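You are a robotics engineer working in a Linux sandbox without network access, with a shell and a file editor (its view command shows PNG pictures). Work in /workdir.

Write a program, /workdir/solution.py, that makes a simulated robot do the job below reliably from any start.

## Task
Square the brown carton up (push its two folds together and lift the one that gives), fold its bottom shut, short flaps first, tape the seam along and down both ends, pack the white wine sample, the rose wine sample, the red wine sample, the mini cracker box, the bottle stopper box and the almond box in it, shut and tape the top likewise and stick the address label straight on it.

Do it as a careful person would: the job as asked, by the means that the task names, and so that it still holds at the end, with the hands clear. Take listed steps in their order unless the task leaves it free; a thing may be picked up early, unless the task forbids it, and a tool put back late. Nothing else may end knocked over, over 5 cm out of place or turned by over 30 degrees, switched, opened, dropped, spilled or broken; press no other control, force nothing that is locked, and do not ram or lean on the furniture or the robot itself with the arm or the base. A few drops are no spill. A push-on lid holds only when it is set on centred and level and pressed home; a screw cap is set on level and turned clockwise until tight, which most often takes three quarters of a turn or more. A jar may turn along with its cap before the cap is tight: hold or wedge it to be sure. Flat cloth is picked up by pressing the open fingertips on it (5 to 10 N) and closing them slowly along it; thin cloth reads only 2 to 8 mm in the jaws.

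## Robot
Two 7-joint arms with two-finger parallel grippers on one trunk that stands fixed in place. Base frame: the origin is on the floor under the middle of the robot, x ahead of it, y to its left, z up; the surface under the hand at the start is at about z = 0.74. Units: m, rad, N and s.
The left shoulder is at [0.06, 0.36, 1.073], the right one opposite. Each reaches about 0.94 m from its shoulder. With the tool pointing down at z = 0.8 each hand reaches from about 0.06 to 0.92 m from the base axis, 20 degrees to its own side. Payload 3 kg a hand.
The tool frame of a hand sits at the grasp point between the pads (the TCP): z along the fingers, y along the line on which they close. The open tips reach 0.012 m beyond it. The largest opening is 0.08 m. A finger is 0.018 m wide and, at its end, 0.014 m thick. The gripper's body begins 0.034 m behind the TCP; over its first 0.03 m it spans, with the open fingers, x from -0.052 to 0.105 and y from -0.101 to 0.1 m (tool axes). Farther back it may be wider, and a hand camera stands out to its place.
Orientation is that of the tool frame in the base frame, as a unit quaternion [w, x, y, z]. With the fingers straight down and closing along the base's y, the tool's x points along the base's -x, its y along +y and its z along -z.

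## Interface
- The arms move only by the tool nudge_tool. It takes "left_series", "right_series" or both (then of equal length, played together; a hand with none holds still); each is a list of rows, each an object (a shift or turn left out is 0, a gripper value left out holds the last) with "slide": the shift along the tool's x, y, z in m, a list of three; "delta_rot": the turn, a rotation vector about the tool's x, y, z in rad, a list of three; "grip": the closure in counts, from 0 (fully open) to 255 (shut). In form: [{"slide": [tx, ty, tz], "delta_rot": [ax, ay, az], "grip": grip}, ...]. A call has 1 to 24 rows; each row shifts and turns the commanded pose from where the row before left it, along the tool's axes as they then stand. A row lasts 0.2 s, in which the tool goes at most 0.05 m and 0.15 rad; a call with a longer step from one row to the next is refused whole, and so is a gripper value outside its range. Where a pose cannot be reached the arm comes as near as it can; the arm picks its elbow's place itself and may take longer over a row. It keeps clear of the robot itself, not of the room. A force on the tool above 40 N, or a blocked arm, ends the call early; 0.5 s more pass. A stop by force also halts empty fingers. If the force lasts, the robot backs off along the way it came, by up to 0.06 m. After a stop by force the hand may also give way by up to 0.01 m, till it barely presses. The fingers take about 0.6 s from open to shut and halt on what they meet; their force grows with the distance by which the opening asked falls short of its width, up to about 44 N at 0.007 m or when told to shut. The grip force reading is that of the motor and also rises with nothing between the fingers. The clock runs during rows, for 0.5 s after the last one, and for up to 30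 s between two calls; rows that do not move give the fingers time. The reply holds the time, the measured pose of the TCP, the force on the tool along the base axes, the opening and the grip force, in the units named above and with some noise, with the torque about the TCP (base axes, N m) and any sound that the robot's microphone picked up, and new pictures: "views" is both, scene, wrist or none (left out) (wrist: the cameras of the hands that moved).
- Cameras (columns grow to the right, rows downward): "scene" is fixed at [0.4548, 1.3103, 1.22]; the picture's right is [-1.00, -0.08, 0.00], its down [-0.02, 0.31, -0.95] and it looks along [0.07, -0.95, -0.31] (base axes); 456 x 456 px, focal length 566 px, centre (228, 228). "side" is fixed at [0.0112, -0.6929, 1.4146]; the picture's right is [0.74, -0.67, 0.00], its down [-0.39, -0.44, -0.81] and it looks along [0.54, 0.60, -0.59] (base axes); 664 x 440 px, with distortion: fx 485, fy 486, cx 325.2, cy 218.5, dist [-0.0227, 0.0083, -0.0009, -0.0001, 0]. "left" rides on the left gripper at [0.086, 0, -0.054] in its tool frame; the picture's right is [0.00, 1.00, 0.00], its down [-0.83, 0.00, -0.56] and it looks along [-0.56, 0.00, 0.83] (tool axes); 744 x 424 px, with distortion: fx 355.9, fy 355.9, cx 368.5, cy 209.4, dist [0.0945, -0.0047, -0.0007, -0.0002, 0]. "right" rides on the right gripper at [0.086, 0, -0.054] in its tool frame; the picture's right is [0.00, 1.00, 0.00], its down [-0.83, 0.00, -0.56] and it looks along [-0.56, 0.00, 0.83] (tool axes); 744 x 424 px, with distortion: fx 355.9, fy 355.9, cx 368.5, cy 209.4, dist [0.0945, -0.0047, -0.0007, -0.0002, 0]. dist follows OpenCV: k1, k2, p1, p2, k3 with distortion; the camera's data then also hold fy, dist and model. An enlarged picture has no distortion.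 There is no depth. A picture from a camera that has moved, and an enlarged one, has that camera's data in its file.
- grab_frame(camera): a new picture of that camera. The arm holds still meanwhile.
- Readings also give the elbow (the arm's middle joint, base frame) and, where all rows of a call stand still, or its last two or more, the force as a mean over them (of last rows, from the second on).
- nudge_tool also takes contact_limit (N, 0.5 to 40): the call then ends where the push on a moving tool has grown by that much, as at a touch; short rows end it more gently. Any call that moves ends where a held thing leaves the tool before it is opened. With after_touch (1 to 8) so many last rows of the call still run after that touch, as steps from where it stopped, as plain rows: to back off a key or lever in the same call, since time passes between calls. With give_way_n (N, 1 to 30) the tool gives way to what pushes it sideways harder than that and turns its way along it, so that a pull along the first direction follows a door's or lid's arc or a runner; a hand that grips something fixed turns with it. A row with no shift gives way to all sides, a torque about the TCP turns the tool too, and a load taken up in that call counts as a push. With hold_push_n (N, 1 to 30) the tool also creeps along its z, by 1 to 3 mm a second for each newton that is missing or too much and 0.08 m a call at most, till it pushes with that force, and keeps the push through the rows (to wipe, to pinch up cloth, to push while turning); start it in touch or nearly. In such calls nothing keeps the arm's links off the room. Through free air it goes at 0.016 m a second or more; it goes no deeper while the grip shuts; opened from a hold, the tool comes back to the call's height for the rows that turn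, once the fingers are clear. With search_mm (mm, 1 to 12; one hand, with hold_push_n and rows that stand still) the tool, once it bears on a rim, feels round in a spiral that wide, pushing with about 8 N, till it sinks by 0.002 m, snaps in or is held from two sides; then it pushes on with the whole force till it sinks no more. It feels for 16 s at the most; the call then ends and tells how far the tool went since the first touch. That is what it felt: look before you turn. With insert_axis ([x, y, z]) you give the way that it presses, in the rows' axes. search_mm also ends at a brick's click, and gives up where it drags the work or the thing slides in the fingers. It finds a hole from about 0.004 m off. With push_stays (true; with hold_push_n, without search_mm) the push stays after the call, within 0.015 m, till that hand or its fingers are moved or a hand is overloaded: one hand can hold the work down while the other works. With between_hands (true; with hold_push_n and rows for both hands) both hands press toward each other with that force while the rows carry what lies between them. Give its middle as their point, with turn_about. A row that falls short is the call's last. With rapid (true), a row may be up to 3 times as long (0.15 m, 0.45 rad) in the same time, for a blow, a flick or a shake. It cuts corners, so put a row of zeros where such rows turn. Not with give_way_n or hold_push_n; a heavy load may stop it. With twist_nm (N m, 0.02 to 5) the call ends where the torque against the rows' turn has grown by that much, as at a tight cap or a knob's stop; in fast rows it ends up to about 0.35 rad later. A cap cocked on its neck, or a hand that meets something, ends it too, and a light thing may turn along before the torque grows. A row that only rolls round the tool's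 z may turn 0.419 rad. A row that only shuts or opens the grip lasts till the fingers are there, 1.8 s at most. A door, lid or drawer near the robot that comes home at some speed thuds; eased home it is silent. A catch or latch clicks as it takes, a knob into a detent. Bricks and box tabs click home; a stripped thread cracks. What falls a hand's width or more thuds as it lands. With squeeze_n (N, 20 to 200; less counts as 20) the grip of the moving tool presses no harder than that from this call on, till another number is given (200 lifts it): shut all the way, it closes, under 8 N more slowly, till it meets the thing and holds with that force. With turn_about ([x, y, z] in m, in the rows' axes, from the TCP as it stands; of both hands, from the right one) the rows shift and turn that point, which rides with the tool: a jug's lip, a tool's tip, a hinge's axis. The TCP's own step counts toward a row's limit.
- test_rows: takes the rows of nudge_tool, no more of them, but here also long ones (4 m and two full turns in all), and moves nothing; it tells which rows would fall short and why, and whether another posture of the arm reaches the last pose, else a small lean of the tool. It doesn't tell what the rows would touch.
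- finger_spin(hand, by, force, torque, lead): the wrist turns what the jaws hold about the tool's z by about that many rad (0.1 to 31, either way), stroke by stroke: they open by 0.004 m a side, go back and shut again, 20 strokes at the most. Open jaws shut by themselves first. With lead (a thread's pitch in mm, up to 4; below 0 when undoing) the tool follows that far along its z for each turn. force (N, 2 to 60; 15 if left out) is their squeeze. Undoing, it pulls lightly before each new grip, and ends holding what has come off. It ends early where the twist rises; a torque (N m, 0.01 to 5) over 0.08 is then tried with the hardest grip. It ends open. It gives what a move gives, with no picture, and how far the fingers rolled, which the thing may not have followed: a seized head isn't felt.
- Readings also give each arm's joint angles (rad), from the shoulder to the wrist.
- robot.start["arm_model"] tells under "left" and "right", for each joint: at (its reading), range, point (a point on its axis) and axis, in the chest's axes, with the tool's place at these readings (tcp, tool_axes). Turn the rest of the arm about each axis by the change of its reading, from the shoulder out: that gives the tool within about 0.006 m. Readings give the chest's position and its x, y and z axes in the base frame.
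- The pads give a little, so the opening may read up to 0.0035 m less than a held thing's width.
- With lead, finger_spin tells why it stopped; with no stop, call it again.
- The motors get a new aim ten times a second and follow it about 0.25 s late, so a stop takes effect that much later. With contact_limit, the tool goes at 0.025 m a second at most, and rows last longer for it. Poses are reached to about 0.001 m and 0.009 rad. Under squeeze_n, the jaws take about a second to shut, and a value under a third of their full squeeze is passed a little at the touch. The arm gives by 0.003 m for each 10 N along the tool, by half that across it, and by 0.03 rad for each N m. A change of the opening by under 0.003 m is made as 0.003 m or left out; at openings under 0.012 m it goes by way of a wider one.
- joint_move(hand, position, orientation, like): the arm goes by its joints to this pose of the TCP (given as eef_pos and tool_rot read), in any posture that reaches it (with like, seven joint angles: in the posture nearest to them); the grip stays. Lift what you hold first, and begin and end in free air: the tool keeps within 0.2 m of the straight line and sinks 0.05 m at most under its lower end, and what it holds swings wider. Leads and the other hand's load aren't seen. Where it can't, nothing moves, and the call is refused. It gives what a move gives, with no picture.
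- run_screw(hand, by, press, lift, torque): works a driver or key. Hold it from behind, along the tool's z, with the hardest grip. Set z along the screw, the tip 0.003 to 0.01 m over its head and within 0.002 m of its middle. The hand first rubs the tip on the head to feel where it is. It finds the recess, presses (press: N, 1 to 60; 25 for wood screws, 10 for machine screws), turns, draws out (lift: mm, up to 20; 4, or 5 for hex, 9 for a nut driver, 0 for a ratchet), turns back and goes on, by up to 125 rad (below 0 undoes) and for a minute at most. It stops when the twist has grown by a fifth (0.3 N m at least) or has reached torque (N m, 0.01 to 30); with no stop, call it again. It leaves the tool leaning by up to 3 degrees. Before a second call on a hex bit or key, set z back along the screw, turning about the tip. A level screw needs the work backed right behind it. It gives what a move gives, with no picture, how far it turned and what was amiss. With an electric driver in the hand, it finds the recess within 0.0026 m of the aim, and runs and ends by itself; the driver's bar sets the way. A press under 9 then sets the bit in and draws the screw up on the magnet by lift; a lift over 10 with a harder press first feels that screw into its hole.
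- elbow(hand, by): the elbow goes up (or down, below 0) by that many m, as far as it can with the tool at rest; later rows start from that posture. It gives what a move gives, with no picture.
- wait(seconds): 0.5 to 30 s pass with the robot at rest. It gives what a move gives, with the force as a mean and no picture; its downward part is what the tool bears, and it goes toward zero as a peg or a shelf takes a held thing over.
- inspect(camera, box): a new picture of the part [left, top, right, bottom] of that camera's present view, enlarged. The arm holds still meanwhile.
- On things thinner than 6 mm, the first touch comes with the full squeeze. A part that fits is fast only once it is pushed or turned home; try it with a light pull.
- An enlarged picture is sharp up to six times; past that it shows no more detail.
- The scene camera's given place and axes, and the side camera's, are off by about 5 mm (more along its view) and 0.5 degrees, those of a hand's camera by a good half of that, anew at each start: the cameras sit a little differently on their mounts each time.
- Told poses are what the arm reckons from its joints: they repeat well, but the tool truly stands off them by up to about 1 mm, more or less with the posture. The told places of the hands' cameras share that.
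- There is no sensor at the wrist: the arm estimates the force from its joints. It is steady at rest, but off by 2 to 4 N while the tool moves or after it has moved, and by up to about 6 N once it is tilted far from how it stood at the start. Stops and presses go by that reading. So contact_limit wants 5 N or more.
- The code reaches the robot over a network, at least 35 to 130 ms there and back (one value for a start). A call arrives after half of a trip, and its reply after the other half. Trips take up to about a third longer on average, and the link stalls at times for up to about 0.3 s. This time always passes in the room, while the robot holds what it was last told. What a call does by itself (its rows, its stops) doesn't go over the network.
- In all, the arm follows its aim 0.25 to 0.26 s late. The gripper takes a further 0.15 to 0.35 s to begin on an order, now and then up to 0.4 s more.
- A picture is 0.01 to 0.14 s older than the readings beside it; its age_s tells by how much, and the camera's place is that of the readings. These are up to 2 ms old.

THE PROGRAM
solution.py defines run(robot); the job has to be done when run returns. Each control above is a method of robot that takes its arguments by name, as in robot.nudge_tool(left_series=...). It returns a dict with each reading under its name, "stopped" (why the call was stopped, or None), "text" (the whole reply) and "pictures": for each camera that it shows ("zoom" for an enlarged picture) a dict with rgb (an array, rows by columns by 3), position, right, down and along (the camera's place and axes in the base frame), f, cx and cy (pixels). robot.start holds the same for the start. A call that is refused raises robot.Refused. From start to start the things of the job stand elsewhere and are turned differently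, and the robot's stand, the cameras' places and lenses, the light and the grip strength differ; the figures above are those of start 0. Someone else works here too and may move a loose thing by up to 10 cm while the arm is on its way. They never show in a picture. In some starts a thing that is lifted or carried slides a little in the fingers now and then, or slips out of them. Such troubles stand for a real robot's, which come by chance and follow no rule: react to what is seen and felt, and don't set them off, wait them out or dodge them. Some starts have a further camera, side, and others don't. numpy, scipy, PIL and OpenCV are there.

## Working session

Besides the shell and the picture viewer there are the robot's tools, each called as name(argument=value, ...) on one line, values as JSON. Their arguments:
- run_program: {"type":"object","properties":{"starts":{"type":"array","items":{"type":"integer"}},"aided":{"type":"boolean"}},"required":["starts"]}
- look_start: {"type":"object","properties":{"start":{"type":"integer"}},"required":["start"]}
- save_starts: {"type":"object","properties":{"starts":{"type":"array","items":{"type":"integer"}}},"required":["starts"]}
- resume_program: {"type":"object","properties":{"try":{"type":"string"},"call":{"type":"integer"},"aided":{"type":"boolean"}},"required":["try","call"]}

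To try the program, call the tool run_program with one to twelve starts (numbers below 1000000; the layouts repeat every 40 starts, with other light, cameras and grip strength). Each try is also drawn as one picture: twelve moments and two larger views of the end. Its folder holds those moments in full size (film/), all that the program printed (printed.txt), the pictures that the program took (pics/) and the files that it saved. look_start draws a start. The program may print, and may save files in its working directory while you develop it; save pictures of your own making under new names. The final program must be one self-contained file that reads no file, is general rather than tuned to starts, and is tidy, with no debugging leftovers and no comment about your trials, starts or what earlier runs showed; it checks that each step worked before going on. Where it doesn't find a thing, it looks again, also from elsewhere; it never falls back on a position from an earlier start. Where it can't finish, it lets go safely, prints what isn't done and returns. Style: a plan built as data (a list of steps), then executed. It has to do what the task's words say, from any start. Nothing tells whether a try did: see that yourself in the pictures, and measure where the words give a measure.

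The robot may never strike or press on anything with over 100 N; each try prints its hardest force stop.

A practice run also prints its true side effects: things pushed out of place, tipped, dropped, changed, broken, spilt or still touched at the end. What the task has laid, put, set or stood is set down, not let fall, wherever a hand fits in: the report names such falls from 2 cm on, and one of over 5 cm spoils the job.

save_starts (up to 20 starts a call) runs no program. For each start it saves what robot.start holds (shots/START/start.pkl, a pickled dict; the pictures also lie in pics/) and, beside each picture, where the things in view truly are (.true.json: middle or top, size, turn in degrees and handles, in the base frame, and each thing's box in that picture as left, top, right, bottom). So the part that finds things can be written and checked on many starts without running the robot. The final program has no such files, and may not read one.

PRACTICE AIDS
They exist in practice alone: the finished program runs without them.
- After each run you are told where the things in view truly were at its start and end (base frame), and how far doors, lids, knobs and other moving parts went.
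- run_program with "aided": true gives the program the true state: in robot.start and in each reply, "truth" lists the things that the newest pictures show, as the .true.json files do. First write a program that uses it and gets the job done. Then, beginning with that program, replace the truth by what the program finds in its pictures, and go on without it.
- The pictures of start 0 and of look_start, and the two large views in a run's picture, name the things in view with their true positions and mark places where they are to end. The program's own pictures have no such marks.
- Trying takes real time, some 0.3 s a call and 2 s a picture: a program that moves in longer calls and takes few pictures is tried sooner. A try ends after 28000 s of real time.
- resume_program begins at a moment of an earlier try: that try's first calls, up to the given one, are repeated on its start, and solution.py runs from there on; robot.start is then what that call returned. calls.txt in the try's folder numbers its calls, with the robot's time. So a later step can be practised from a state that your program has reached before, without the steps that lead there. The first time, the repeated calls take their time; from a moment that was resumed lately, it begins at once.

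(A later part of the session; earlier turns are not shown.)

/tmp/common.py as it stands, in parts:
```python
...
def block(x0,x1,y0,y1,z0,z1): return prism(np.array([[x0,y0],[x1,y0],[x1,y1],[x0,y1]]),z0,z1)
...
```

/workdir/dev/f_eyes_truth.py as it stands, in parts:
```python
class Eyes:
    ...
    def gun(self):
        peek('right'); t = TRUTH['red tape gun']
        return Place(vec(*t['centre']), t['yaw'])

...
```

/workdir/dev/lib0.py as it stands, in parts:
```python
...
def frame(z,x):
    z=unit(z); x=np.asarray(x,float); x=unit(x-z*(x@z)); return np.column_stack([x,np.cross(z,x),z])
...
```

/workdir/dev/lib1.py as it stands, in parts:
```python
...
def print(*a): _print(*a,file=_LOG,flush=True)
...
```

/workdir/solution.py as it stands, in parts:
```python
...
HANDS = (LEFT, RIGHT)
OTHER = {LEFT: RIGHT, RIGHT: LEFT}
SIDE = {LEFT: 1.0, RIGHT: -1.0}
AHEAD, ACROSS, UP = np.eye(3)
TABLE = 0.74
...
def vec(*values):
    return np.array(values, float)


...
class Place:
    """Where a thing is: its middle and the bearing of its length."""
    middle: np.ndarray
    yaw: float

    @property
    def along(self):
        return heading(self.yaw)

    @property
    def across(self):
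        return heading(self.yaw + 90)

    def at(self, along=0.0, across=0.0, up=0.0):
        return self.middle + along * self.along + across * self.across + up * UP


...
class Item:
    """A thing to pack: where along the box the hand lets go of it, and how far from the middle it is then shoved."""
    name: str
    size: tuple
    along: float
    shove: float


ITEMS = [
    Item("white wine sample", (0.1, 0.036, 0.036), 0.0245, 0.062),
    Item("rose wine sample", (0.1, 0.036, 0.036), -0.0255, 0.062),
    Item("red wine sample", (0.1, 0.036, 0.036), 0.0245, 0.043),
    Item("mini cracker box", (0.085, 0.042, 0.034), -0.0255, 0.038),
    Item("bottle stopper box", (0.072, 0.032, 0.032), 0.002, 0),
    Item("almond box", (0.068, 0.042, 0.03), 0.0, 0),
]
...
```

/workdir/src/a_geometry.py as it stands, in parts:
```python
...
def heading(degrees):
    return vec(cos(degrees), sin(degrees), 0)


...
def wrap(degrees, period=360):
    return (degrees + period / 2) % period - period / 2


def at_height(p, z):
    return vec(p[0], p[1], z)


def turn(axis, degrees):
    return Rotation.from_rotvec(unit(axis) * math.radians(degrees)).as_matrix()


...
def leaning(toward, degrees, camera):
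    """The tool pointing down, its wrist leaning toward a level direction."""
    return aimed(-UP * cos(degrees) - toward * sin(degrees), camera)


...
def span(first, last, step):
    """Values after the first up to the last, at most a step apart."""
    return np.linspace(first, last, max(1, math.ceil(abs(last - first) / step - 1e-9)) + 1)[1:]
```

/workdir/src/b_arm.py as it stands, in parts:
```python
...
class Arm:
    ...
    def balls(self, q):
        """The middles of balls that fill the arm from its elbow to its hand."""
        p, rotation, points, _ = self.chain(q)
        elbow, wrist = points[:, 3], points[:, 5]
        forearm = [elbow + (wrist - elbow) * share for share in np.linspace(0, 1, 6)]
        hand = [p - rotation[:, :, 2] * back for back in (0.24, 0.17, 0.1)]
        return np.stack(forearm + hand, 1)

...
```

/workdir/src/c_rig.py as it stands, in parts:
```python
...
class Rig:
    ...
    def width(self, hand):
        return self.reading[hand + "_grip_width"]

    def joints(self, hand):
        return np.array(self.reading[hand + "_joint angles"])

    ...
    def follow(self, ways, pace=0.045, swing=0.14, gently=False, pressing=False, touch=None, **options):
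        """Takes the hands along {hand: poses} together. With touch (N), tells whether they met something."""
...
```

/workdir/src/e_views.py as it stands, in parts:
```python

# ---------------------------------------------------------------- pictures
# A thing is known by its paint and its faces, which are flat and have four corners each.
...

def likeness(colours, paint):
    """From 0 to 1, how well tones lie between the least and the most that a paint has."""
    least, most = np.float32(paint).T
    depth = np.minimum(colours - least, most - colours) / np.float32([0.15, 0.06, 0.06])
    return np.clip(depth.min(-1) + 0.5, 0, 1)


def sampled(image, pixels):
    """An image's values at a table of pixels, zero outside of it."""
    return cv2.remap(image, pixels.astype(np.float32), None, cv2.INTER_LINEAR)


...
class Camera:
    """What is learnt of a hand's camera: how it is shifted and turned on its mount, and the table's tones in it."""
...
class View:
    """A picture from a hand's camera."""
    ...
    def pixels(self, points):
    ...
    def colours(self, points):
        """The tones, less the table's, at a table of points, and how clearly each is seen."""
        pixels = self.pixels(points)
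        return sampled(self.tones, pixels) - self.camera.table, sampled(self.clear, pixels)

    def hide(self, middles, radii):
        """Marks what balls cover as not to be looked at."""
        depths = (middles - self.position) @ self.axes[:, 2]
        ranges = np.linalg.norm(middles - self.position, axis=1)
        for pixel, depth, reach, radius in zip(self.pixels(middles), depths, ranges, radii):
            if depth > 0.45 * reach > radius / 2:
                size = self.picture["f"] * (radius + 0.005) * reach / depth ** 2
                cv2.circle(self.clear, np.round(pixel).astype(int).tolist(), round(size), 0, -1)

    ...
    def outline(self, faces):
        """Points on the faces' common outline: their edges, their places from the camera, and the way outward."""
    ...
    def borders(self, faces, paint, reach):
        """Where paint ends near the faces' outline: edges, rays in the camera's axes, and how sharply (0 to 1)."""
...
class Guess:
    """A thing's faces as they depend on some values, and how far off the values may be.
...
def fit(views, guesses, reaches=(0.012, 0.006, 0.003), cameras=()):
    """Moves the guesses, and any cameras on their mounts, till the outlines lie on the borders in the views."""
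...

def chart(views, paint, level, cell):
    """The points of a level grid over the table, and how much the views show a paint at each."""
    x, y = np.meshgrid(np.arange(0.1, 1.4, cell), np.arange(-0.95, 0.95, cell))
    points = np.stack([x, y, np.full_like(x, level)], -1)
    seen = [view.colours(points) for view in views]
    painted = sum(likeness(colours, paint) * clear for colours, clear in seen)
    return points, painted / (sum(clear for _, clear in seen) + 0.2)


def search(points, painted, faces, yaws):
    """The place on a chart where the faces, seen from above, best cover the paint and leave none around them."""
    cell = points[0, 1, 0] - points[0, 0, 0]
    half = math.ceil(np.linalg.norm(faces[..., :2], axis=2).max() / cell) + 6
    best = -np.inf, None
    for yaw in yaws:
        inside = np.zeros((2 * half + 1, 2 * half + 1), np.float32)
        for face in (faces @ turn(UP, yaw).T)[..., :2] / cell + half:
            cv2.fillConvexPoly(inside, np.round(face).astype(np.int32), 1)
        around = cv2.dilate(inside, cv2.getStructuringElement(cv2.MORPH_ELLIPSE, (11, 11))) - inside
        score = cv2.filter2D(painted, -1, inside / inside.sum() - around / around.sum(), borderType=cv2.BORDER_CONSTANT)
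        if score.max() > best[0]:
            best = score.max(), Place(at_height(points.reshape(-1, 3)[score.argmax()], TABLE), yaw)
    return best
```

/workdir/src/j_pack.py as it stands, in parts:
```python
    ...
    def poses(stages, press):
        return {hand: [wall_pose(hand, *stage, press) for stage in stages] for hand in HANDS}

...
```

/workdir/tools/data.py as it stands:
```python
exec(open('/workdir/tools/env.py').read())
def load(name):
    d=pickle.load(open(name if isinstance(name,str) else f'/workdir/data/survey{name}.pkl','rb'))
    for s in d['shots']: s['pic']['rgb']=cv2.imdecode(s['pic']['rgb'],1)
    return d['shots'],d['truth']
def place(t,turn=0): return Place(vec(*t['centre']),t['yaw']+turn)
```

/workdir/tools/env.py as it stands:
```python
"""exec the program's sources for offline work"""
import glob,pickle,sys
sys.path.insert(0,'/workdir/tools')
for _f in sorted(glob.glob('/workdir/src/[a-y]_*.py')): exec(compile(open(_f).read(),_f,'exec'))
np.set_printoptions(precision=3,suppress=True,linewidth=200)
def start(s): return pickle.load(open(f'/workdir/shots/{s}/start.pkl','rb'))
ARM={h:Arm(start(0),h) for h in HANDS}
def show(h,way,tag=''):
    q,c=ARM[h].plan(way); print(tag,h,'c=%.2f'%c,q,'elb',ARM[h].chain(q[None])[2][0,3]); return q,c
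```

```bash
cd /workdir
cat > src/d_things.py <<'E'


# ---------------------------------------------------------------- the things of the job

@dataclass(frozen=True, eq=False)
class Shape:
    """A thing as it lies: its paint, the faces that bear it, and blocks (least and most corner) that it fills."""
    paint: tuple
    faces: np.ndarray
    blocks: tuple
    yaws: range = range(0, 180, 10)

    @property
    def size(self):
        return np.ptp(np.reshape(self.blocks, (-1, 3)), axis=0)


@dataclass
class Place:
    """Where a thing is: its middle and the bearing of its length."""
    middle: np.ndarray
    yaw: float
    shape: Shape = None

    @property
    def along(self):
        return heading(self.yaw)

    @property
    def across(self):
        return heading(self.yaw + 90)

    @property
    def axes(self):
        return np.column_stack([self.along, self.across, UP])

    def at(self, along=0.0, across=0.0, up=0.0):
        return self.middle + self.axes @ (along, across, up)

    def outer(self, points):
        """Points given in the thing's own axes, in the base frame."""
        return points @ self.axes.T + self.middle

    def inner(self, points):
        return (points - self.middle) @ self.axes


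def block_faces(least, most):
    """The top and the sides of a block."""
    (x0, y0, z0), (x1, y1, z1) = least, most
    foot, top = (np.array([(x0, y0, z), (x1, y0, z), (x1, y1, z), (x0, y1, z)]) for z in (z0, z1))
    sides = np.stack([foot, np.roll(foot, 1, 0), np.roll(top, 1, 0), top], 1)
    return np.concatenate([[top], sides]) if z1 > z0 else top[None]


def disc_faces(middle, radius):
    return np.array([[middle + radius * heading(a + b) for b in (0, 20, 180, 200)] for a in range(0, 180, 20)])


def lying(paint, *size):
    """The shapes of a small box: on its broad side, on its narrow side and on its end."""
    corners = [((-a / 2, -b / 2, 0.001), (a / 2, b / 2, c)) for a, b, c in np.take(size, [(0, 1, 2), (0, 2, 1), (1, 2, 0)])]
    return [Shape(paint, block_faces(*block), (block,)) for block in corners]


def gun_shape(side):
    """The tape gun with the roll's red core up (side 1) or down (side -1)."""
    handle = (-0.152, -0.018 * side - 0.0105, 0.015), (-0.023, -0.018 * side + 0.0105, 0.042)
    roll = (-0.018, 0.009 * side - 0.054, 0), (0.09, 0.009 * side + 0.054, 0.058)
    nose = (0.09, -0.035 * side - 0.028, 0), (0.154, -0.035 * side + 0.028, 0.056)
    faces = np.concatenate([block_faces(*handle), disc_faces(vec(0.036, 0.009 * side, 0.054), 0.036)])
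    return Shape((ANY, (0.5, 9), (-0.05, 0.35)), faces, (handle, roll, nose), range(0, 360, 5))


LENGTH, WIDTH, DEPTH, FLAP = 0.241, 0.172, 0.101, 0.086
BOTTOM_UP, UPRIGHT = TABLE + DEPTH + FLAP, TABLE + DEPTH + 0.002
ROLLER = vec(0.141, -0.0505, 0.029)
ROLLER_RADIUS = 0.012

# A paint is the range of each tone, measured from the table's own.
ANY = (-9, 9)
CARD = (-1.2, 0.7), (0.11, 0.36), (0.19, 0.52)
PAPER = (0.15, 9), (-0.08, 0.15), (-0.05, 0.25)

TABLE_TOP = (-0.4, -0.68, 0), (0.4, 0.68, 0)
BLANK = (-0.2035, -0.1368, 0.009), (0.2035, 0.1368, 0.009)
SHAPES = {
    "table": [Shape(((-0.55, 0.5), (-0.05, 0.05), (-0.06, 0.06)), block_faces(*TABLE_TOP), (TABLE_TOP,), range(-30, 31, 3))],
    "carton": [Shape(CARD, block_faces(*BLANK), (((-0.205, -0.137, 0), (0.205, 0.137, 0.013)),), range(0, 180, 4))],
    "tape gun": [gun_shape(1), gun_shape(-1)],
    "leaflet": [Shape(PAPER, np.array([[(0, -0.21, 0), (0, 0.21, 0), (0.07, 0.21, 0.15), (0.07, -0.21, 0.15)]]),
                      tuple(((0.47 * z, -0.212, 0), (0.195, 0.212, z + 0.025)) for z in np.arange(0, 0.25, 0.04)),
                      range(-40, 41, 4))],
    "label": [Shape(PAPER, block_faces((-0.0575, -0.0385, 0.075), (0.0575, 0.0385, 0.075)),
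                    (((-0.034, -0.06, 0), (0.086, 0.06, 0.076)), ((-0.057, -0.038, 0.07), (0, 0.038, 0.078))),
                    range(-80, 81, 10))],
    "mini cracker box": lying((ANY, (0, 0.33), (0.55, 9)), 0.085, 0.042, 0.034),
    "white wine sample": lying((ANY, (-9, -0.13), (0.05, 9)), 0.1, 0.036, 0.036),
    "red wine sample": lying(((-9, 0), (0.4, 9), (-0.25, 0.1)), 0.1, 0.036, 0.036),
    "rose wine sample": lying(((-0.35, 9), (0.2, 0.55), (-0.17, 0.08)), 0.1, 0.036, 0.036),
    "almond box": lying((ANY, (-9, -0.04), (-9, -0.1)), 0.068, 0.042, 0.03),
    "bottle stopper box": lying(((-9, -0.4), (-0.12, 0.17), (-0.02, 0.5)), 0.072, 0.032, 0.032),
}


@dataclass(frozen=True)
class Item:
    """A thing to pack: where along the box the hand lets go of it, and how far from the middle it is then shoved."""
    name: str
    along: float
    shove: float


ITEMS = [
    Item("white wine sample", 0.0245, 0.062),
    Item("rose wine sample", -0.0255, 0.062),
    Item("red wine sample", 0.0245, 0.043),
    Item("mini cracker box", -0.0255, 0.038),
    Item("bottle stopper box", 0.002, 0),
    Item("almond box", 0.0, 0),
]


# ---------------------------------------------------------------- room
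# What moves is filled with balls, each a row of x, y, z and radius.

HAND_BALLS = np.array(
    [(0, y, z, 0.023) for y in np.linspace(-0.082, 0.082, 9) for z in (-0.054, -0.09)]
    + [(0.0845, 0, -0.052, 0.021), (0.05, 0, -0.085, 0.015), (-0.036, 0, -0.051, 0.02), (0, -0.065, -0.118, 0.025)]
    + [(0, 0, z, 0.046) for z in (-0.13, -0.17, -0.21, -0.25)])


def finger_balls(opening):
    return np.array([(0, side * (opening / 2 + out), z, 0.009) for side in (1, -1)
                     for out, z in ((0.007, 0.003), (0.009, -0.01), (0.013, -0.022), (0.017, -0.034))])


def carried(balls, *poses):
    """Balls given in the tool's axes, at each of the tool's poses."""
    return np.vstack([np.column_stack([balls[:, :3] @ rotation.T + p, balls[:, 3]]) for p, rotation in poses])


def hand_balls(opening, *poses):
    return carried(np.vstack([HAND_BALLS, finger_balls(opening)]), *poses)


def block_balls(least, most, step=0.025):
    """Points that fill a block."""
    lines = [np.append(first, span(first, last, step)) for first, last in zip(least, most)]
    return np.stack(np.meshgrid(*lines, 0), -1).reshape(-1, 4)


def place_balls(place):
    return carried(np.vstack([block_balls(*block) for block in place.shape.blocks]), (place.middle, place.axes))


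def room(balls, places):
    """The least gap between balls and things, below zero where they cut into each other."""
    gap = np.inf
    for place in places:
        points = place.inner(balls[:, :3])
        for least, most in place.shape.blocks:
            out = np.maximum(least - points, points - most)
            gap = min(gap, (np.linalg.norm(np.maximum(out, 0), axis=1) + np.minimum(out.max(1), 0) - balls[:, 3]).min())
    return gap
E
cat > src/f_eyes.py <<'E'


# ---------------------------------------------------------------- finding things

SURVEY = [(0.5, 0.25, 1.22, 0, 15), (0.62, 0.5, 1.1, -60, 5), (0.52, 0.52, 1.2, 20, 20), (0.58, 0.25, 1.12, 60, 20)]


def guess_at(place):
    def faces(values):
        return Place(vec(*values[:2], TABLE), values[2]).outer(place.shape.faces)

    return Guess(place.shape.paint, faces, vec(*place.middle[:2], place.yaw), vec(0.03, 0.03, 10))


def slit_darkness(views, blank):
    """How much darker than the card the two slits are that a flat carton shows beside its middle."""
    lines = blank.outer(np.array([[(x, y, 0.012) for y in (-0.12, -0.1, -0.08, -0.06, 0.06, 0.08, 0.1, 0.12)]
                                  for x in np.arange(-0.045, -0.025, 0.001)]))
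    seen = [view.colours(lines) for view in views]
    return sum(np.ptp(colours[..., 0], axis=0) @ (clear.min(0) == 1) for colours, clear in seen)


class Eyes:
    """The hands' cameras, and the places where they last saw each thing."""

    def __init__(self, rig):
        self.rig = rig
        self.cameras = {hand: Camera() for hand in HANDS}
        self.places = {}

    def view(self, hand):
        rig, other = self.rig, OTHER[hand]
        view = View(self.cameras[hand], rig.robot.grab_frame(camera=hand)["pictures"][hand])
        arm = rig.arms[other].balls(rig.joints(other)[None])[0, :7]
        view.hide(np.vstack([carried(finger_balls(rig.width(hand)), rig.pose(hand)),
                             hand_balls(rig.width(other), rig.pose(other)), np.insert(arm, 3, 0.07, 1)]))
        return view

    def survey(self):
        """Views of the whole table from both hands."""
        rig, views = self.rig, []
        for x, y, z, yaw, tilt in SURVEY:
            ways = {hand: heading(SIDE[hand] * yaw) for hand in HANDS}
            rig.follow({hand: [(vec(x, SIDE[hand] * y, z), leaning(way, tilt, -way))] for hand, way in ways.items()})
            views += map(self.view, HANDS)
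        return views

    def others(self, *names):
        """The places of the things on the table, but for the named ones."""
        return [place for name, place in self.places.items() if name not in ("table", *names)]

    def find(self, views, name, shapes, near=None):
        """The place of a thing that has one of the shapes, or None; near is a point within 0.15 m of it."""
        best = 0.0, None
        for shape in shapes:
            cell = max(0.004, shape.size.max() / 80)
            points, painted = chart(views, shape.paint, TABLE + shape.faces[..., 2].mean() * (name != "leaflet"), cell)
            if name != "table":
                painted *= covered(points, self.places["table"], 0.03)
            if near is not None:
                painted *= np.linalg.norm((points - near)[..., :2], axis=2) < 0.15 + shape.size.max() / 2
            for place in self.others(name):
                painted *= ~covered(points, place, 0.02) | (place.shape.size[2] < 0.05)
            score, middle, yaw = search(points, painted, shape.faces, shape.yaws)
            guess = guess_at(Place(middle, yaw, shape))
            fit(views, [guess], (3 * cell, 1.5 * cell, cell))
            log('    find', name, '%.2f %.2f' % (score, guess.match), guess.seen, guess.values)  # dev
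            if score > 0.25 and guess.match > 0.4 and score + guess.match > best[0]:
                best = score + guess.match + 0.03, Place(vec(*guess.values[:2], TABLE), guess.values[2], shape)
        place = best[1]
        if name == "carton" and place:
            return max(place, Place(place.middle, place.yaw - 180, place.shape), key=lambda p: slit_darkness(views, p))
        return place

    def learn(self, views):
        """Finds all things, and from them the table's tones and the cameras' true places. Tells what is missing."""
        middle = block_balls((0.45, -0.55, TABLE), (0.9, 0.55, TABLE), 0.015)[None, :, :3]
        for camera in self.cameras.values():
            seen = np.vstack([colours[clear == 1] for colours, clear in
                              (view.colours(middle) for view in views if view.camera is camera)])
            camera.table += np.median(seen[np.abs(seen - np.median(seen, 0))[:, 1:].max(1) < 0.08], 0)
        self.places = {}
        for name, shapes in SHAPES.items():
            if place := self.find(views, name, shapes[:1]):
                self.places[name] = place
        guesses = list(map(guess_at, self.places.values()))
        fit(views, guesses, (0.008, 0.004, 0.003), self.cameras.values())
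        for place, guess in zip(self.places.values(), guesses):
            place.middle, place.yaw = vec(*guess.values[:2], TABLE), wrap(guess.values[2])
        return [name for name in SHAPES if name not in self.places]
E
python3 - <<'E'
p='/workdir/src/e_views.py'; s=open(p).read()
s=s.replace('''    def hide(self, middles, radii):
        """Marks what balls cover as not to be looked at."""
''','''    def hide(self, balls):
        """Marks what balls cover as not to be looked at."""
        middles, radii = balls[:, :3], balls[:, 3]
''')
s=s.replace('''    """The place on a chart where the faces, seen from above, best cover the paint and leave none around them."""''','''    """Score, middle and yaw at which the faces, seen from above, best cover a chart's paint and leave none around."""''')
s=s.replace("best = -np.inf, None\n","best = -np.inf, None, None\n").replace("best = score.max(), Place(at_height(points.reshape(-1, 3)[score.argmax()], TABLE), yaw)","best = score.max(), at_height(points.reshape(-1, 3)[score.argmax()], TABLE), yaw")
open(p,'w').write(s)
p='/workdir/src/d_things.py'; s=open(p).read()
s+='''

def covered(points, place, margin):
    """Which points lie over or under a thing, or within a margin of that."""
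    flat = place.inner(points)[..., :2]
    return np.any([np.maximum(least[:2] - flat, flat - most[:2]).max(-1) < margin
                   for least, most in place.shape.blocks], 0)
'''
open(p,'w').write(s)
E
cat > tools/vis.py <<'E'
exec(open('/workdir/tools/data.py').read())
import time
LOG=[]
def log(*a): LOG.append(a)
def views_of(shots,cams):
    out=[]
    for s in shots:
        v=View(cams[s['hand']],s['pic']); r=s['reading']; h=s['hand']
        def pose(h):
            w,x,y,z=r[h+'_tool_rot']; return np.array(r[h+'_eef_pos']),Rotation.from_quat([x,y,z,w]).as_matrix()
        o=OTHER[h]; arm=ARM[o].balls(np.array(r[o+'_joint angles'])[None])[0,:7]
        v.hide(np.vstack([carried(finger_balls(r[h+'_grip_width']),pose(h)),hand_balls(r[o+'_grip_width'],pose(o)),np.insert(arm,3,.07,1)])); out.append(v)
    return out
def draw(v,guesses,reach=None,k=1):
    im=cv2.resize((v.picture['rgb']*(.6+.4*v.clear[...,None])).astype(np.uint8),None,fx=k,fy=k,interpolation=cv2.INTER_CUBIC)
    for g in guesses:
        F=g.faces(g.values); e,p,o=v.outline(F)
        for q in v.pixels(v.position+p): cv2.circle(im,np.int32((q+.5)*k).tolist(),1,(0,255,255),-1)
        if reach:
            e,r,s=v.borders(F,g.paint,reach)
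            for q,w in zip(v.pixels(v.position+r@v.axes.T),s):
                if w>.3: cv2.circle(im,np.int32((q+.5)*k).tolist(),1,(255,0,255),-1)
    return im
def sheet(ims,cols,w=None):
    if w: ims=[cv2.resize(i,(w,w*i.shape[0]//i.shape[1]),interpolation=cv2.INTER_AREA) for i in ims]
    H=max(i.shape[0] for i in ims); W=max(i.shape[1] for i in ims); ims=[np.pad(i,((0,H-i.shape[0]),(0,W-i.shape[1]),(0,0))) for i in ims]
    while len(ims)%cols: ims.append(ims[0]*0)
    cv2.imwrite('/workdir/view/a.png',np.vstack([np.hstack(ims[i:i+cols]) for i in range(0,len(ims),cols)])[...,::-1])
def true_places(truth):
    T={}
    for n,t in truth.items():
        if 'yaw' not in t or 'centre' not in t: continue
        p=Place(at_height(t['centre'],TABLE),t['yaw'])
        if n=='brown carton': T['carton']=Place(p.at(.085),p.yaw)
        elif n=='red tape gun': T['tape gun']=p
        elif n=='address label': T['label']=Place(p.middle,p.yaw+90)
        elif n=='carton leaflet': T['leaflet']=Place(p.at(0,-.092),p.yaw+90)
        elif n in SHAPES: T[n]=p
    for n,p in T.items(): p.shape=SHAPES[n][0]
    return T
E
cat > /tmp/v5.py <<'E'
exec(open('/workdir/tools/vis.py').read())
for n in eval(sys.argv[1]):
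    shots,truth=load(n); e=Eyes(None); A=views_of(shots,e.cameras); t0=time.time(); LOG.clear()
    miss=e.learn(A[:8]); T=true_places(truth)
    print(n,'%.0fs'%(time.time()-t0),miss,' '.join('%s %.0f/%.0f'%(k[:3],1000*np.linalg.norm(p.middle-T[k].middle),wrap(p.yaw-T[k].yaw,360 if len(SHAPES[k])<3 else 180)) for k,p in e.places.items() if k in T),'|',' '.join(l[2].replace('0.','').replace(' ',':') for l in LOG),flush=True)
    pickle.dump(({k:(p.middle,p.yaw) for k,p in e.places.items()},{h:(c.error,c.table) for h,c in e.cameras.items()}),open(f'/workdir/data/found{n}.pkl','wb'))
E
export OMP_NUM_THREADS=1 OPENBLAS_NUM_THREADS=1; python3 /tmp/v5.py "range(15)" > /tmp/o1 2>&1 & python3 /tmp/v5.py "range(15,30)" > /tmp/o2 2>&1; wait; cat /tmp/o1 /tmp/o2
```

```text
0 6s ['bottle stopper box'] car 0/0 tap 2/-0 lea 2/0 lab 1/-0 min 1/0 whi 2/0 red 1/1 ros 2/-0 alm 2/1 | 61:83 88:94 68:95 38:94 72:94 79:99 70:99 55:91 67:89 67:96 63:38
1 6s ['leaflet'] car 2/0 tap 1/0 lab 0/-0 min 1/1 whi 0/-0 red 1/0 ros 1/-0 alm 1/-0 bot 1207/88 | 62:97 88:97 74:99 45:04 76:98 83:94 56:96 55:93 69:96 71:99 49:70
2 6s [] car 0/-0 tap 1/-0 lab 0/-0 min 1/1 whi 0/0 red 1/0 ros 0/-0 alm 1/0 bot 992/-44 | 57:99 89:95 69:78 43:1.00 67:72 75:87 62:93 59:86 71:89 63:99 57:58
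3 6s ['leaflet'] car 0/-0 tap 1/-0 lab 1/-0 min 1/0 whi 1/1 red 0/-0 ros 1/-0 alm 0/-0 bot 260/-0 | 47:88 86:79 66:88 46:19 81:1.00 75:78 67:76 49:67 69:70 61:60 58:42
4 5s ['leaflet'] car 1/1 tap 3/-0 lab 3/-0 min 1/-1 whi 0/-0 red 1/0 ros 1/-0 alm 1/-0 bot 2/-0 | 52:97 87:94 71:99 42:10 83:99 43:56 62:98 56:83 74:1.00 67:1.00 57:84
5 5s ['leaflet', 'bottle stopper box'] car 4/1 tap 1/-0 lab 1/-0 min 2/0 whi 1/0 red 2/1 ros 3/-0 alm 2/0 | 48:92 89:93 68:99 42:07 82:99 71:89 71:98 47:97 68:1.00 75:91 62:29
6 6s ['leaflet'] car 2/0 tap 2/0 lab 1/0 min 1/0 whi 1/-0 red 1/-0 ros 1/0 alm 1/-0 bot 1171/66 | 58:94 82:78 73:87 35:14 78:77 76:80 67:72 58:74 63:62 66:75 61:50
7 5s ['leaflet', 'bottle stopper box'] car 2/0 tap 3/0 lab 3/0 min 1/-0 whi 1/-0 red 2/0 ros 3/-0 alm 1/-0 | 56:95 86:77 70:89 42:06 60:82 81:78 68:97 54:81 58:71 69:91 64:37
8 5s ['leaflet'] car 2/0 tap 2/-1 lab 2/0 min 1/-0 whi 1/-0 red 2/-0 ros 1/-0 alm 1/0 bot 1/0 | 54:95 90:98 67:99 39:10 74:88 63:76 72:1.00 58:93 53:82 74:98 61:90
9 5s ['leaflet', 'bottle stopper box'] car 3/-0 tap 2/0 lab 1/0 min 2/-1 whi 1/0 red 1/-0 ros 1/0 alm 2/-0 | 60:96 90:95 65:98 35:32 86:1.00 72:84 58:90 60:90 53:73 74:98 47:32
10 6s [] car 1/0 tap 1/0 lea 3/0 lab 2/0 min 1/-0 whi 1/0 red 2/1 ros 1/0 alm 1/1 bot 1141/72 | 58:99 88:98 66:98 42:97 75:96 81:98 65:98 54:97 69:91 69:93 62:41
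11 6s ['leaflet'] car 0/-0 tap 1/-0 lab 0/-0 min 1/-0 whi 1/-0 red 0/-0 ros 0/-0 alm 1/0 bot 1/-1 | 57:99 88:88 70:96 40:22 84:97 78:85 62:93 53:88 68:70 70:85 52:75
12 6s ['leaflet'] car 2/0 tap 1/0 lab 1/-0 min 1/-1 whi 2/0 red 2/-0 ros 3/-0 alm 2/-1 bot 907/-8 | 61:1.00 88:86 69:89 42:26 75:85 46:60 62:92 39:64 72:86 70:93 61:49
13 6s [] car 1/1 tap 1/-0 lab 1/-0 min 0/0 whi 1/-0 red 1/0 ros 1/0 alm 1/1 bot 895/-69 | 61:83 88:88 72:96 42:98 75:85 63:73 77:99 56:94 71:90 66:92 48:52
14 6s ['bottle stopper box'] car 1/-0 tap 2/0 lea 2/0 lab 0/0 min 0/1 whi 1/-0 red 0/1 ros 1/-0 alm 1/1 | 55:99 91:96 65:91 38:96 82:97 81:94 70:1.00 53:89 63:99 64:86 59:39
15 6s ['bottle stopper box'] car 2/1 tap 0/0 lea 2/1 lab 1/0 min 2/0 whi 1/1 red 2/-0 ros 2/-0 alm 1/-1 | 58:99 88:88 70:93 45:1.00 82:94 80:87 63:74 59:97 65:88 55:71 58:38
16 5s ['leaflet', 'bottle stopper box'] car 2/0 tap 1/-0 lab 1/-0 min 1/2 whi 1/-1 red 0/-0 ros 0/0 alm 0/0 | 63:96 90:96 67:93 43:03 72:84 46:64 57:91 61:92 69:95 71:99 63:37
17 5s ['leaflet', 'bottle stopper box'] car 1/-0 tap 1/-0 lab 1/-0 min 1/0 whi 1/-0 red 1/1 ros 1/-0 alm 1/-0 | 56:99 89:90 73:97 49:11 79:97 75:71 64:85 54:82 66:93 70:83 61:29
18 5s ['leaflet'] car 1/0 tap 1/0 lab 0/0 min 1/-1 whi 0/0 red 1/0 ros 1/1 alm 1/0 bot 1181/4 | 57:96 88:90 67:70 36:17 81:74 66:70 68:93 60:94 61:79 65:85 57:47
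19 5s ['leaflet', 'bottle stopper box'] car 1/0 tap 2/0 lab 1/0 min 1/-1 whi 0/1 red 1/0 ros 1/0 alm 0/0 | 59:98 88:80 68:72 40:24 73:67 75:87 57:89 57:92 75:99 59:87 59:35
20 6s [] car 2/0 tap 0/-1 lab 1/-0 min 1/-0 whi 1/0 red 1/-1 ros 1/-0 alm 1/0 bot 1/-0 | 46:88 87:97 76:98 44:41 73:98 77:98 65:98 55:94 81:99 65:99 54:94
21 6s ['bottle stopper box'] car 2/1 tap 2/0 lab 1/-0 min 1/0 whi 1/0 red 2/-0 ros 1/-0 alm 2/-0 | 47:89 90:1.00 67:99 46:78 86:99 75:80 71:99 49:94 70:83 65:96 51:38
22 5s ['leaflet'] car 0/0 tap 1/-0 lab 1/0 min 1/0 whi 1/0 red 1/0 ros 1/0 alm 1/0 bot 208/-73 | 54:88 88:87 67:99 39:22 84:99 68:83 64:90 55:98 72:99 74:97 63:40
23 5s ['leaflet'] car 1/0 tap 1/-0 lab 0/-0 min 1/0 whi 1/1 red 0/-0 ros 0/0 alm 1/0 bot 352/-84 | 56:87 88:94 68:95 41:11 67:91 50:64 66:89 57:86 75:93 72:98 64:45
24 5s ['leaflet', 'bottle stopper box'] car 1/0 tap 1/0 lab 0/-0 min 0/0 whi 0/0 red 1/0 ros 1/-0 alm 1/-0 | 52:97 89:97 63:87 37:11 76:90 84:92 74:1.00 58:91 72:1.00 63:80 56:31
25 5s ['leaflet'] car 1/0 tap 2/-0 lab 1/-0 min 1/0 whi 2/-0 red 1/-0 ros 2/-0 alm 1/-0 bot 1/-0 | 55:99 90:97 74:1.00 41:13 80:1.00 79:91 68:93 52:96 73:80 61:88 50:80
26 6s ['leaflet'] car 0/0 tap 1/1 lab 0/0 min 1/-0 whi 1/-0 red 1/1 ros 1/0 alm 0/0 bot 1005/-70 | 54:84 89:92 69:98 39:08 78:99 56:73 76:99 52:88 65:96 74:96 58:47
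27 5s ['leaflet'] car 1/0 tap 1/0 lab 1/0 min 2/0 whi 1/-0 red 1/0 ros 1/-0 alm 1/-1 bot 1117/52 | 57:99 90:99 74:99 41:28 72:90 72:83 74:99 56:98 73:92 61:98 66:42
28 6s [] car 2/-0 tap 0/-0 lab 0/0 min 1/0 whi 1/-0 red 0/-0 ros 0/0 alm 0/-0 bot 921/55 | 60:99 87:92 72:99 38:92 81:99 80:80 69:76 60:71 72:81 58:75 54:42
29 6s ['bottle stopper box'] car 3/0 lab 1/0 min 2/0 whi 2/-0 red 1/0 ros 2/1 alm 1/0 | 53:92 90:95 55:93 38:86 82:95 57:82 64:96 61:87 59:87 68:1.00 67:32
```

```bash
cd /workdir && python3 - <<'E'
p='/workdir/src/e_views.py'; s=open(p).read()
i=s.index('def chart(')
s=s[:i]+'''class Chart:
    """A level grid over the table, with how much the views show a paint, or something else, at each point."""

    def __init__(self, views, paint, level, cell):
        x, y = np.meshgrid(np.arange(0.1, 1.4, cell), np.arange(-0.95, 0.95, cell))
        self.cell, self.points = cell, np.stack([x, y, np.full_like(x, level)], -1)
        seen = [view.colours(self.points) for view in views]
        count = sum(clear for _, clear in seen)
        self.painted = sum(likeness(colours, paint) * clear for colours, clear in seen) / (count + 0.1)
        self.bare = count / (count + 0.1) - self.painted

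    def search(self, faces, yaws):
        """Score, middle and yaw at which the faces, seen from above, best cover the paint and leave none around."""
        half = math.ceil(np.linalg.norm(faces[..., :2], axis=2).max() / self.cell) + 6
        best = -np.inf, None, None
        for yaw in yaws:
            inside = np.zeros((2 * half + 1, 2 * half + 1), np.float32)
            for face in (faces @ turn(UP, yaw).T)[..., :2] / self.cell + half:
                cv2.fillConvexPoly(inside, np.round(face).astype(np.int32), 1)
            around = cv2.dilate(inside, cv2.getStructuringElement(cv2.MORPH_ELLIPSE, (11, 11))) - inside
            score = sum(cv2.filter2D(layer, -1, part / part.sum(), borderType=cv2.BORDER_CONSTANT)
                        for layer, part in ((self.painted, inside), (self.bare, around))) - 1
            if score.max() > best[0]:
                best = score.max(), at_height(self.points.reshape(-1, 3)[score.argmax()], TABLE), yaw
        return best
'''
open(p,'w').write(s)
p='/workdir/src/f_eyes.py'; s=open(p).read()
s=s.replace("points, painted = chart(","chart = Chart(").replace("painted *= ","chart.painted *= ").replace("covered(points","covered(chart.points").replace("((points - near)","((chart.points - near)").replace("search(points, painted, shape","chart.search(shape")
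open(p,'w').write(s)
E
sed -i "s/for k,p in e.places.items() if k in T)/for k,p in e.places.items() if k in T and (np.linalg.norm(p.middle-T[k].middle)>.0028 or abs(wrap(p.yaw-T[k].yaw,360 if len(SHAPES[k])<3 else 180))>1.5))/" /tmp/v5.py
cat > /tmp/all.sh <<'E'
export OMP_NUM_THREADS=1 OPENBLAS_NUM_THREADS=1; python3 $1 "range(15)" > /tmp/o1 2>&1 & python3 $1 "range(15,30)" > /tmp/o2 2>&1; wait; cat /tmp/o1 /tmp/o2
E
sh /tmp/all.sh /tmp/v5.py
```

```text
Traceback (most recent call last):
  File "/tmp/v5.py", line 4, in <module>
    miss=e.learn(A[:8]); T=true_places(truth)
  File "/workdir/src/f_eyes.py", line 84, in learn
    if place := self.find(views, name, shapes[:1]):
                ~~~~~~~~~^^^^^^^^^^^^^^^^^^^^^^^^^
  File "/workdir/src/f_eyes.py", line 59, in find
    chart.painted *= covered(chart.points, self.places["table"], 0.03)
                                           ~~~~~~~~~~~^^^^^^^^^
KeyError: 'table'
Traceback (most recent call last):
  File "/tmp/v5.py", line 4, in <module>
    miss=e.learn(A[:8]); T=true_places(truth)
  File "/workdir/src/f_eyes.py", line 84, in learn
    if place := self.find(views, name, shapes[:1]):
                ~~~~~~~~~^^^^^^^^^^^^^^^^^^^^^^^^^
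  File "/workdir/src/f_eyes.py", line 59, in find
    chart.painted *= covered(chart.points, self.places["table"], 0.03)
                                           ~~~~~~~~~~~^^^^^^^^^
KeyError: 'table'
```

```bash
cd /workdir && sed -i 's|self.bare = count / (count + 0.1) - self.painted|self.bare = (count + 0.05) / (count + 0.1) - self.painted|' src/e_views.py && sed -i 's/if score > 0.25 and/if score > 0.15 and/; s/if name != "table":/if "table" in self.places:/' src/f_eyes.py && sh /tmp/all.sh /tmp/v5.py
```

```text
0 8s [] bot 3/-0 | 43:83 89:94 68:95 38:94 73:94 80:99 71:99 55:91 67:89 67:96 31:52
1 8s [] bot 1207/88 | 44:97 89:97 74:99 43:98 78:98 84:94 56:96 56:93 69:96 72:99 39:70
2 8s []  | 40:99 90:95 69:78 42:1.00 67:72 76:87 62:93 59:86 71:89 62:99 49:90
3 8s []  | 30:88 87:79 66:88 39:73 82:1.00 75:78 67:76 49:67 69:70 62:60 52:89
4 8s [] tap 3/-0 | 34:97 88:94 71:99 37:96 85:99 43:56 63:98 56:83 75:1.00 68:1.00 57:84
5 8s [] car 4/1 | 29:92 90:93 69:99 37:99 83:99 72:89 72:98 47:97 68:1.00 76:91 50:88
6 8s []  | 35:94 79:78 73:87 27:69 79:77 76:80 67:72 58:74 63:62 66:75 60:89
7 7s ['bottle stopper box'] tap 3/0 lab 3/0 | 39:95 87:77 71:89 36:75 60:82 81:78 68:97 54:81 58:71 70:91 51:37
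8 8s []  | 37:95 91:98 68:99 36:85 75:88 63:76 73:1.00 58:93 53:82 75:98 61:90
9 8s []  | 39:96 91:95 66:98 30:85 87:1.00 72:84 58:90 60:90 53:73 74:98 46:73
10 8s []  | 37:99 89:98 66:98 41:97 76:96 82:98 65:98 54:97 69:91 69:93 62:93
11 8s []  | 40:99 89:88 71:96 33:80 84:97 78:85 62:93 53:88 68:70 70:85 52:75
12 7s ['leaflet'] bot 907/-8 | 43:1.00 89:86 70:89 41:28 75:85 46:60 62:92 38:64 72:86 70:93 39:49
13 8s []  | 42:83 88:88 73:96 41:98 77:85 63:73 77:99 56:94 72:90 67:92 45:76
14 8s []  | 33:99 91:96 65:91 37:96 83:97 82:94 71:1.00 53:89 63:99 64:86 55:94
15 8s []  | 40:99 88:88 70:93 42:1.00 82:94 81:87 64:74 59:97 65:88 55:71 50:88
16 7s ['bottle stopper box'] min 1/2 | 43:96 91:96 68:93 42:93 72:84 46:64 58:91 62:92 69:95 71:99 36:37
17 8s []  | 39:99 90:90 73:97 40:99 80:97 76:71 64:85 54:82 66:93 71:83 52:84
18 8s []  | 41:96 89:90 67:70 32:71 82:74 66:70 68:93 60:94 61:79 66:85 55:81
19 7s ['leaflet']  | 40:98 90:80 68:72 36:26 74:67 77:87 57:89 57:92 76:99 60:87 53:91
20 8s []  | 25:88 87:97 76:98 39:87 74:98 78:98 65:98 55:94 81:99 65:99 54:94
21 8s []  | 28:89 91:1.00 67:99 41:78 87:99 76:80 72:99 49:94 70:83 65:96 42:64
22 8s [] bot 2/5 | 34:88 87:87 68:99 33:88 84:99 69:83 65:90 55:98 72:99 75:97 59:86
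23 8s []  | 36:87 88:94 68:95 32:94 68:91 50:64 67:89 57:86 75:93 73:98 58:81
24 8s []  | 27:97 89:97 63:87 31:96 77:90 85:92 75:1.00 58:91 73:1.00 63:80 51:94
25 8s []  | 36:99 91:97 74:1.00 36:1.00 82:1.00 79:91 68:93 52:96 74:80 62:88 50:80
26 8s []  | 36:84 90:92 69:98 37:95 79:99 57:73 77:99 52:88 65:96 75:96 56:88
27 8s []  | 37:99 91:99 74:99 35:99 74:90 73:83 75:99 56:98 73:92 61:98 59:90
28 8s [] bot 893/-52 | 42:99 88:92 73:99 38:92 82:99 81:80 70:76 61:71 73:81 58:75 31:52
29 8s [] car 3/0 | 30:91 91:95 56:93 34:86 83:95 58:82 64:96 61:87 59:87 69:1.00 58:92
```

```bash
cd /workdir && cat > /tmp/v6.py <<'E'
exec(open('/workdir/tools/vis.py').read())
ims=[]
for n in (0,1,7,12,16,28):
    shots,truth=load(n); e=Eyes(None); A=views_of(shots,e.cameras); T=true_places(truth); p=T['bottle stopper box']
    for v in A[:8]+[A[14]]:
        q=v.pixels(p.at(0,0,.016)); big=np.pad(v.picture['rgb'],((60,60),(60,60),(0,0)))
        if 0<q[0]<744 and 0<q[1]<424: c=big[int(q[1]):int(q[1])+120,int(q[0]):int(q[0])+120]
        else: c=np.zeros((120,120,3),np.uint8)
        ims.append(c)
sheet(ims,9,150)
E
python3 /tmp/v6.py
```

```text
(no output)
```

View /workdir/view/a.png

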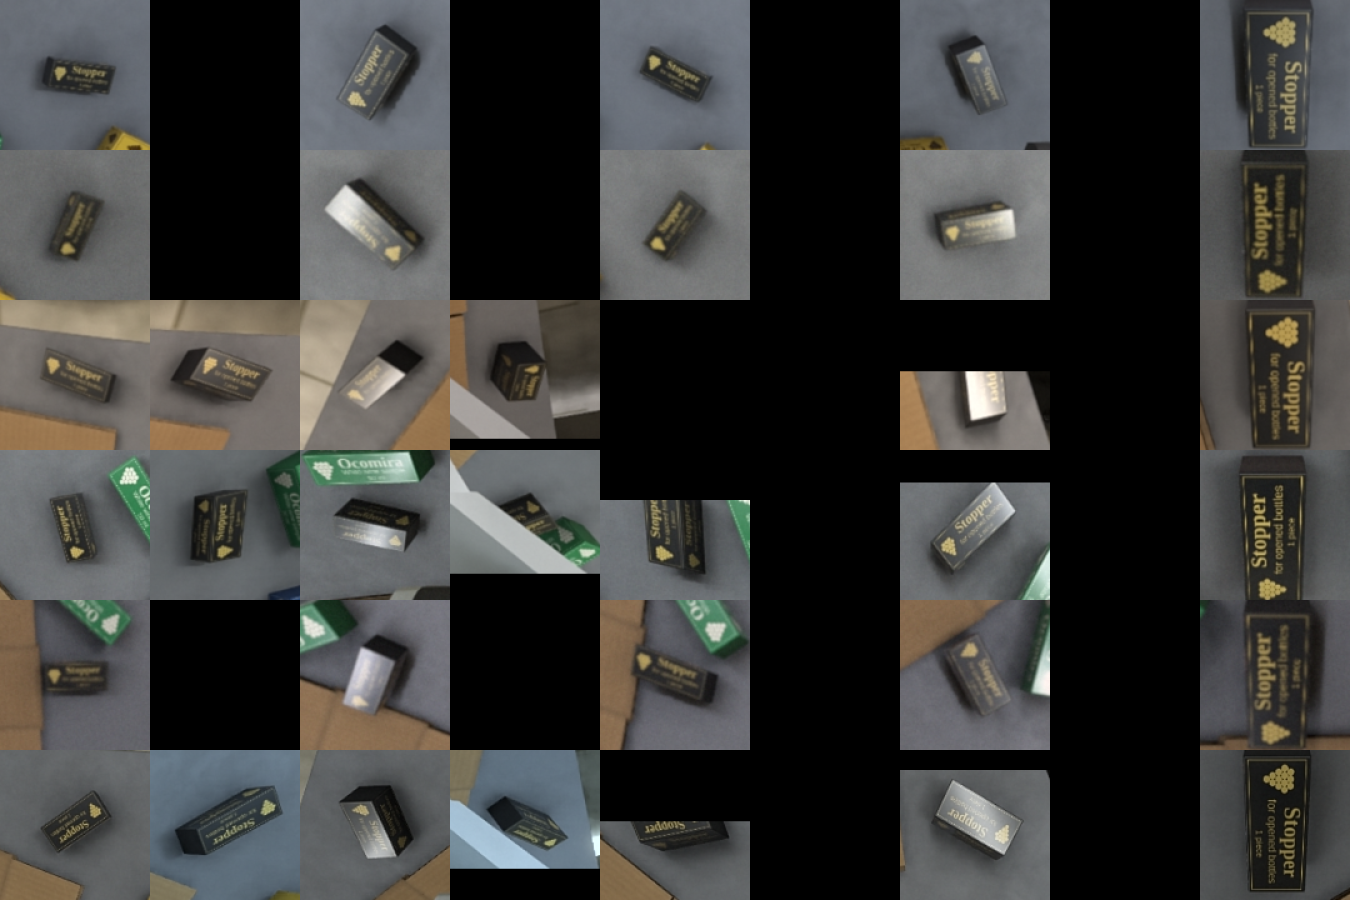

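```bash
cd /workdir && python3 - <<'E'
p='/workdir/src/e_views.py'; s=open(p).read()
a=s.index('def likeness'); b=s.index('def sampled')
s=s[:a]+'''def likeness(colours, paint):
    """From 0 to 1, how well tones lie in the ranges of any of a paint's colours."""
    depths = [(np.minimum(colours - least, most - colours) / np.float32([0.4, 0.06, 0.06])).min(-1)
              for least, most in np.float32(paint).reshape(-1, 3, 2).transpose(0, 2, 1)]
    return np.clip(np.max(depths, 0) + 0.5, 0, 1)


'''+s[b:]
open(p,'w').write(s)
p='/workdir/src/d_things.py'; s=open(p).read()
s=s.replace('''lying(((-9, -0.4), (-0.12, 0.17), (-0.02, 0.5)), 0.072''','''lying((BLACK, GOLD, GLARE), 0.072''')
s=s.replace('''PAPER = (0.15, 9), (-0.08, 0.15), (-0.05, 0.25)
''','''PAPER = (0.22, 9), (-0.08, 0.15), (-0.05, 0.25)
CREAM = (-0.3, 9), (-0.03, 0.5), (0.06, 0.7)
BLACK = (-9, -0.4), (-0.12, 0.17), (-0.07, 0.5)
GOLD = ANY, (-0.05, 0.16), (0.15, 0.7)
GLARE = (0.42, 9), (-0.08, 0.15), (-0.07, 0.25)
''').replace('"leaflet": [Shape(PAPER','"leaflet": [Shape(CREAM')
s=s.replace("(0.013, -0.022), (0.017, -0.034))","(0.013, -0.022), (0.017, -0.034))")
s=s.replace("# A paint is the range of each tone, measured from the table's own.","# A colour is the range of each tone, measured from the table's own. A paint is one colour or several.")
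open(p,'w').write(s)
p='/workdir/src/f_eyes.py'; s=open(p).read()
s=s.replace('~covered(chart.points, place, 0.02) | (place.shape.size[2] < 0.05)','~covered(chart.points, place, 0.015 if place.shape.size[2] > 0.05 else 0.004)').replace('self.places["table"], 0.03)','self.places["table"], 0.005)')
open(p,'w').write(s)
E
sed -i "s/' '.join(l\[2\].replace('0.','').replace(' ',':') for l in LOG)/' '.join(l[1][:3]+l[2].replace('0.','').replace(' ',':') for l in LOG if l[1][:3] in 'lea bot' or float(l[2][5:])<.6)/" /tmp/v5.py; sh /tmp/all.sh /tmp/v5.py
```

```text
0 8s [] bot 4/-2 | lea36:71 bot48:54
1 8s []  | lea37:87 bot57:81
2 8s []  | lea28:71 bot56:91
3 8s []  | lea24:67 bot71:91
4 8s [] tap 3/-0 | lea24:72 min43:56 bot58:86
5 8s [] car 4/1 | lea41:85 bot63:90
6 8s []  | lea26:60 bot72:90
7 8s [] tap 3/0 lab 3/0 bot 5/7 | lea24:64 bot40:54
8 7s ['leaflet']  | lea25:30 bot65:91
9 8s [] car 3/-0 | lea26:67 bot64:74
10 8s []  | lea31:81 bot76:98
11 8s []  | lea33:70 bot71:84
12 8s []  | lea36:84 bot46:63
13 7s []  | lea36:86 bot52:83
14 8s []  | lea40:84 bot72:95
15 8s []  | lea37:88 bot63:88
16 8s [] bot 5/0 | lea38:83 bot56:74
17 8s []  | lea26:80 bot71:87
18 7s []  | lea33:53 bot66:83
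19 8s []  | lea32:57 bot70:91
20 7s []  | lea32:76 bot72:96
21 8s []  | lea37:75 bot62:74
22 8s [] bot 2/6 | lea32:80 bot73:88
23 8s []  | lea31:76 bot76:87
24 8s []  | lea27:91 bot67:97
25 8s []  | lea30:91 bot60:78
26 8s [] lea 3/0 | lea36:86 bot73:90
27 7s []  | lea31:85 bot70:92
28 8s []  | lea37:83 bot52:70
29 8s [] car 3/0 | lea24:74 bot75:92
```

```bash
cd /workdir && cat >> tools/vis.py <<'E'
def found(n):
    P,C=pickle.load(open(f'/workdir/data/found{n}.pkl','rb')); e=Eyes(None)
    e.places={k:Place(m,y,SHAPES[k][0]) for k,(m,y) in P.items()}; e.cameras={h:Camera(*c) for h,c in C.items()}; return e
E
cat > /tmp/v7.py <<'E'
exec(open('/workdir/tools/vis.py').read())
ims=[]
for n in (8,18,19,3):
    shots,truth=load(n); e=found(n); A=views_of(shots,e.cameras); T=true_places(truth); p=T['leaflet']
    S=[]
    for v in A[:8]:
        c,cl=v.colours(p.outer(np.array([[(.47*z,y,z) for y in np.arange(-.2,.2,.01)] for z in np.arange(.005,.15,.01)]))); S.append(c[cl==1])
    print(n,np.percentile(np.vstack(S),[10,30,50,70,90],axis=0).T.round(2).tolist())
    for paint,lev in ((PAPER,0),(CREAM,0),(CREAM,.03)):
        c=Chart(A[:8],paint,TABLE+lev,.005); im=np.stack([c.painted,c.painted,1-c.bare],-1).transpose(1,0,2)[::-1,::-1]
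        ims.append((im*255).astype(np.uint8))
    ims.append(draw(A[7],[guess_at(p)],.01))
sheet(ims,4,400)
E
python3 /tmp/v7.py | sed -E 's/([0-9]\.[0-9]{2})[0-9]+/\1/g'
```

```text
8 [[-0.28, 0.19, 0.37, 0.43, 0.49], [0.03, 0.03, 0.04, 0.06, 0.21], [0.06, 0.06, 0.07, 0.1, 0.27]]
18 [[-0.24, 0.26, 0.38, 0.44, 0.48], [0.03, 0.04, 0.05, 0.06, 0.23], [0.08, 0.08, 0.08, 0.09, 0.32]]
19 [[-0.32, 0.16, 0.31, 0.38, 0.48], [0.03, 0.04, 0.07, 0.09, 0.22], [0.08, 0.09, 0.1, 0.11, 0.31]]
3 [[-0.3, 0.33, 0.44, 0.5, 0.56], [0.02, 0.03, 0.03, 0.04, 0.21], [0.06, 0.06, 0.07, 0.08, 0.29]]
```

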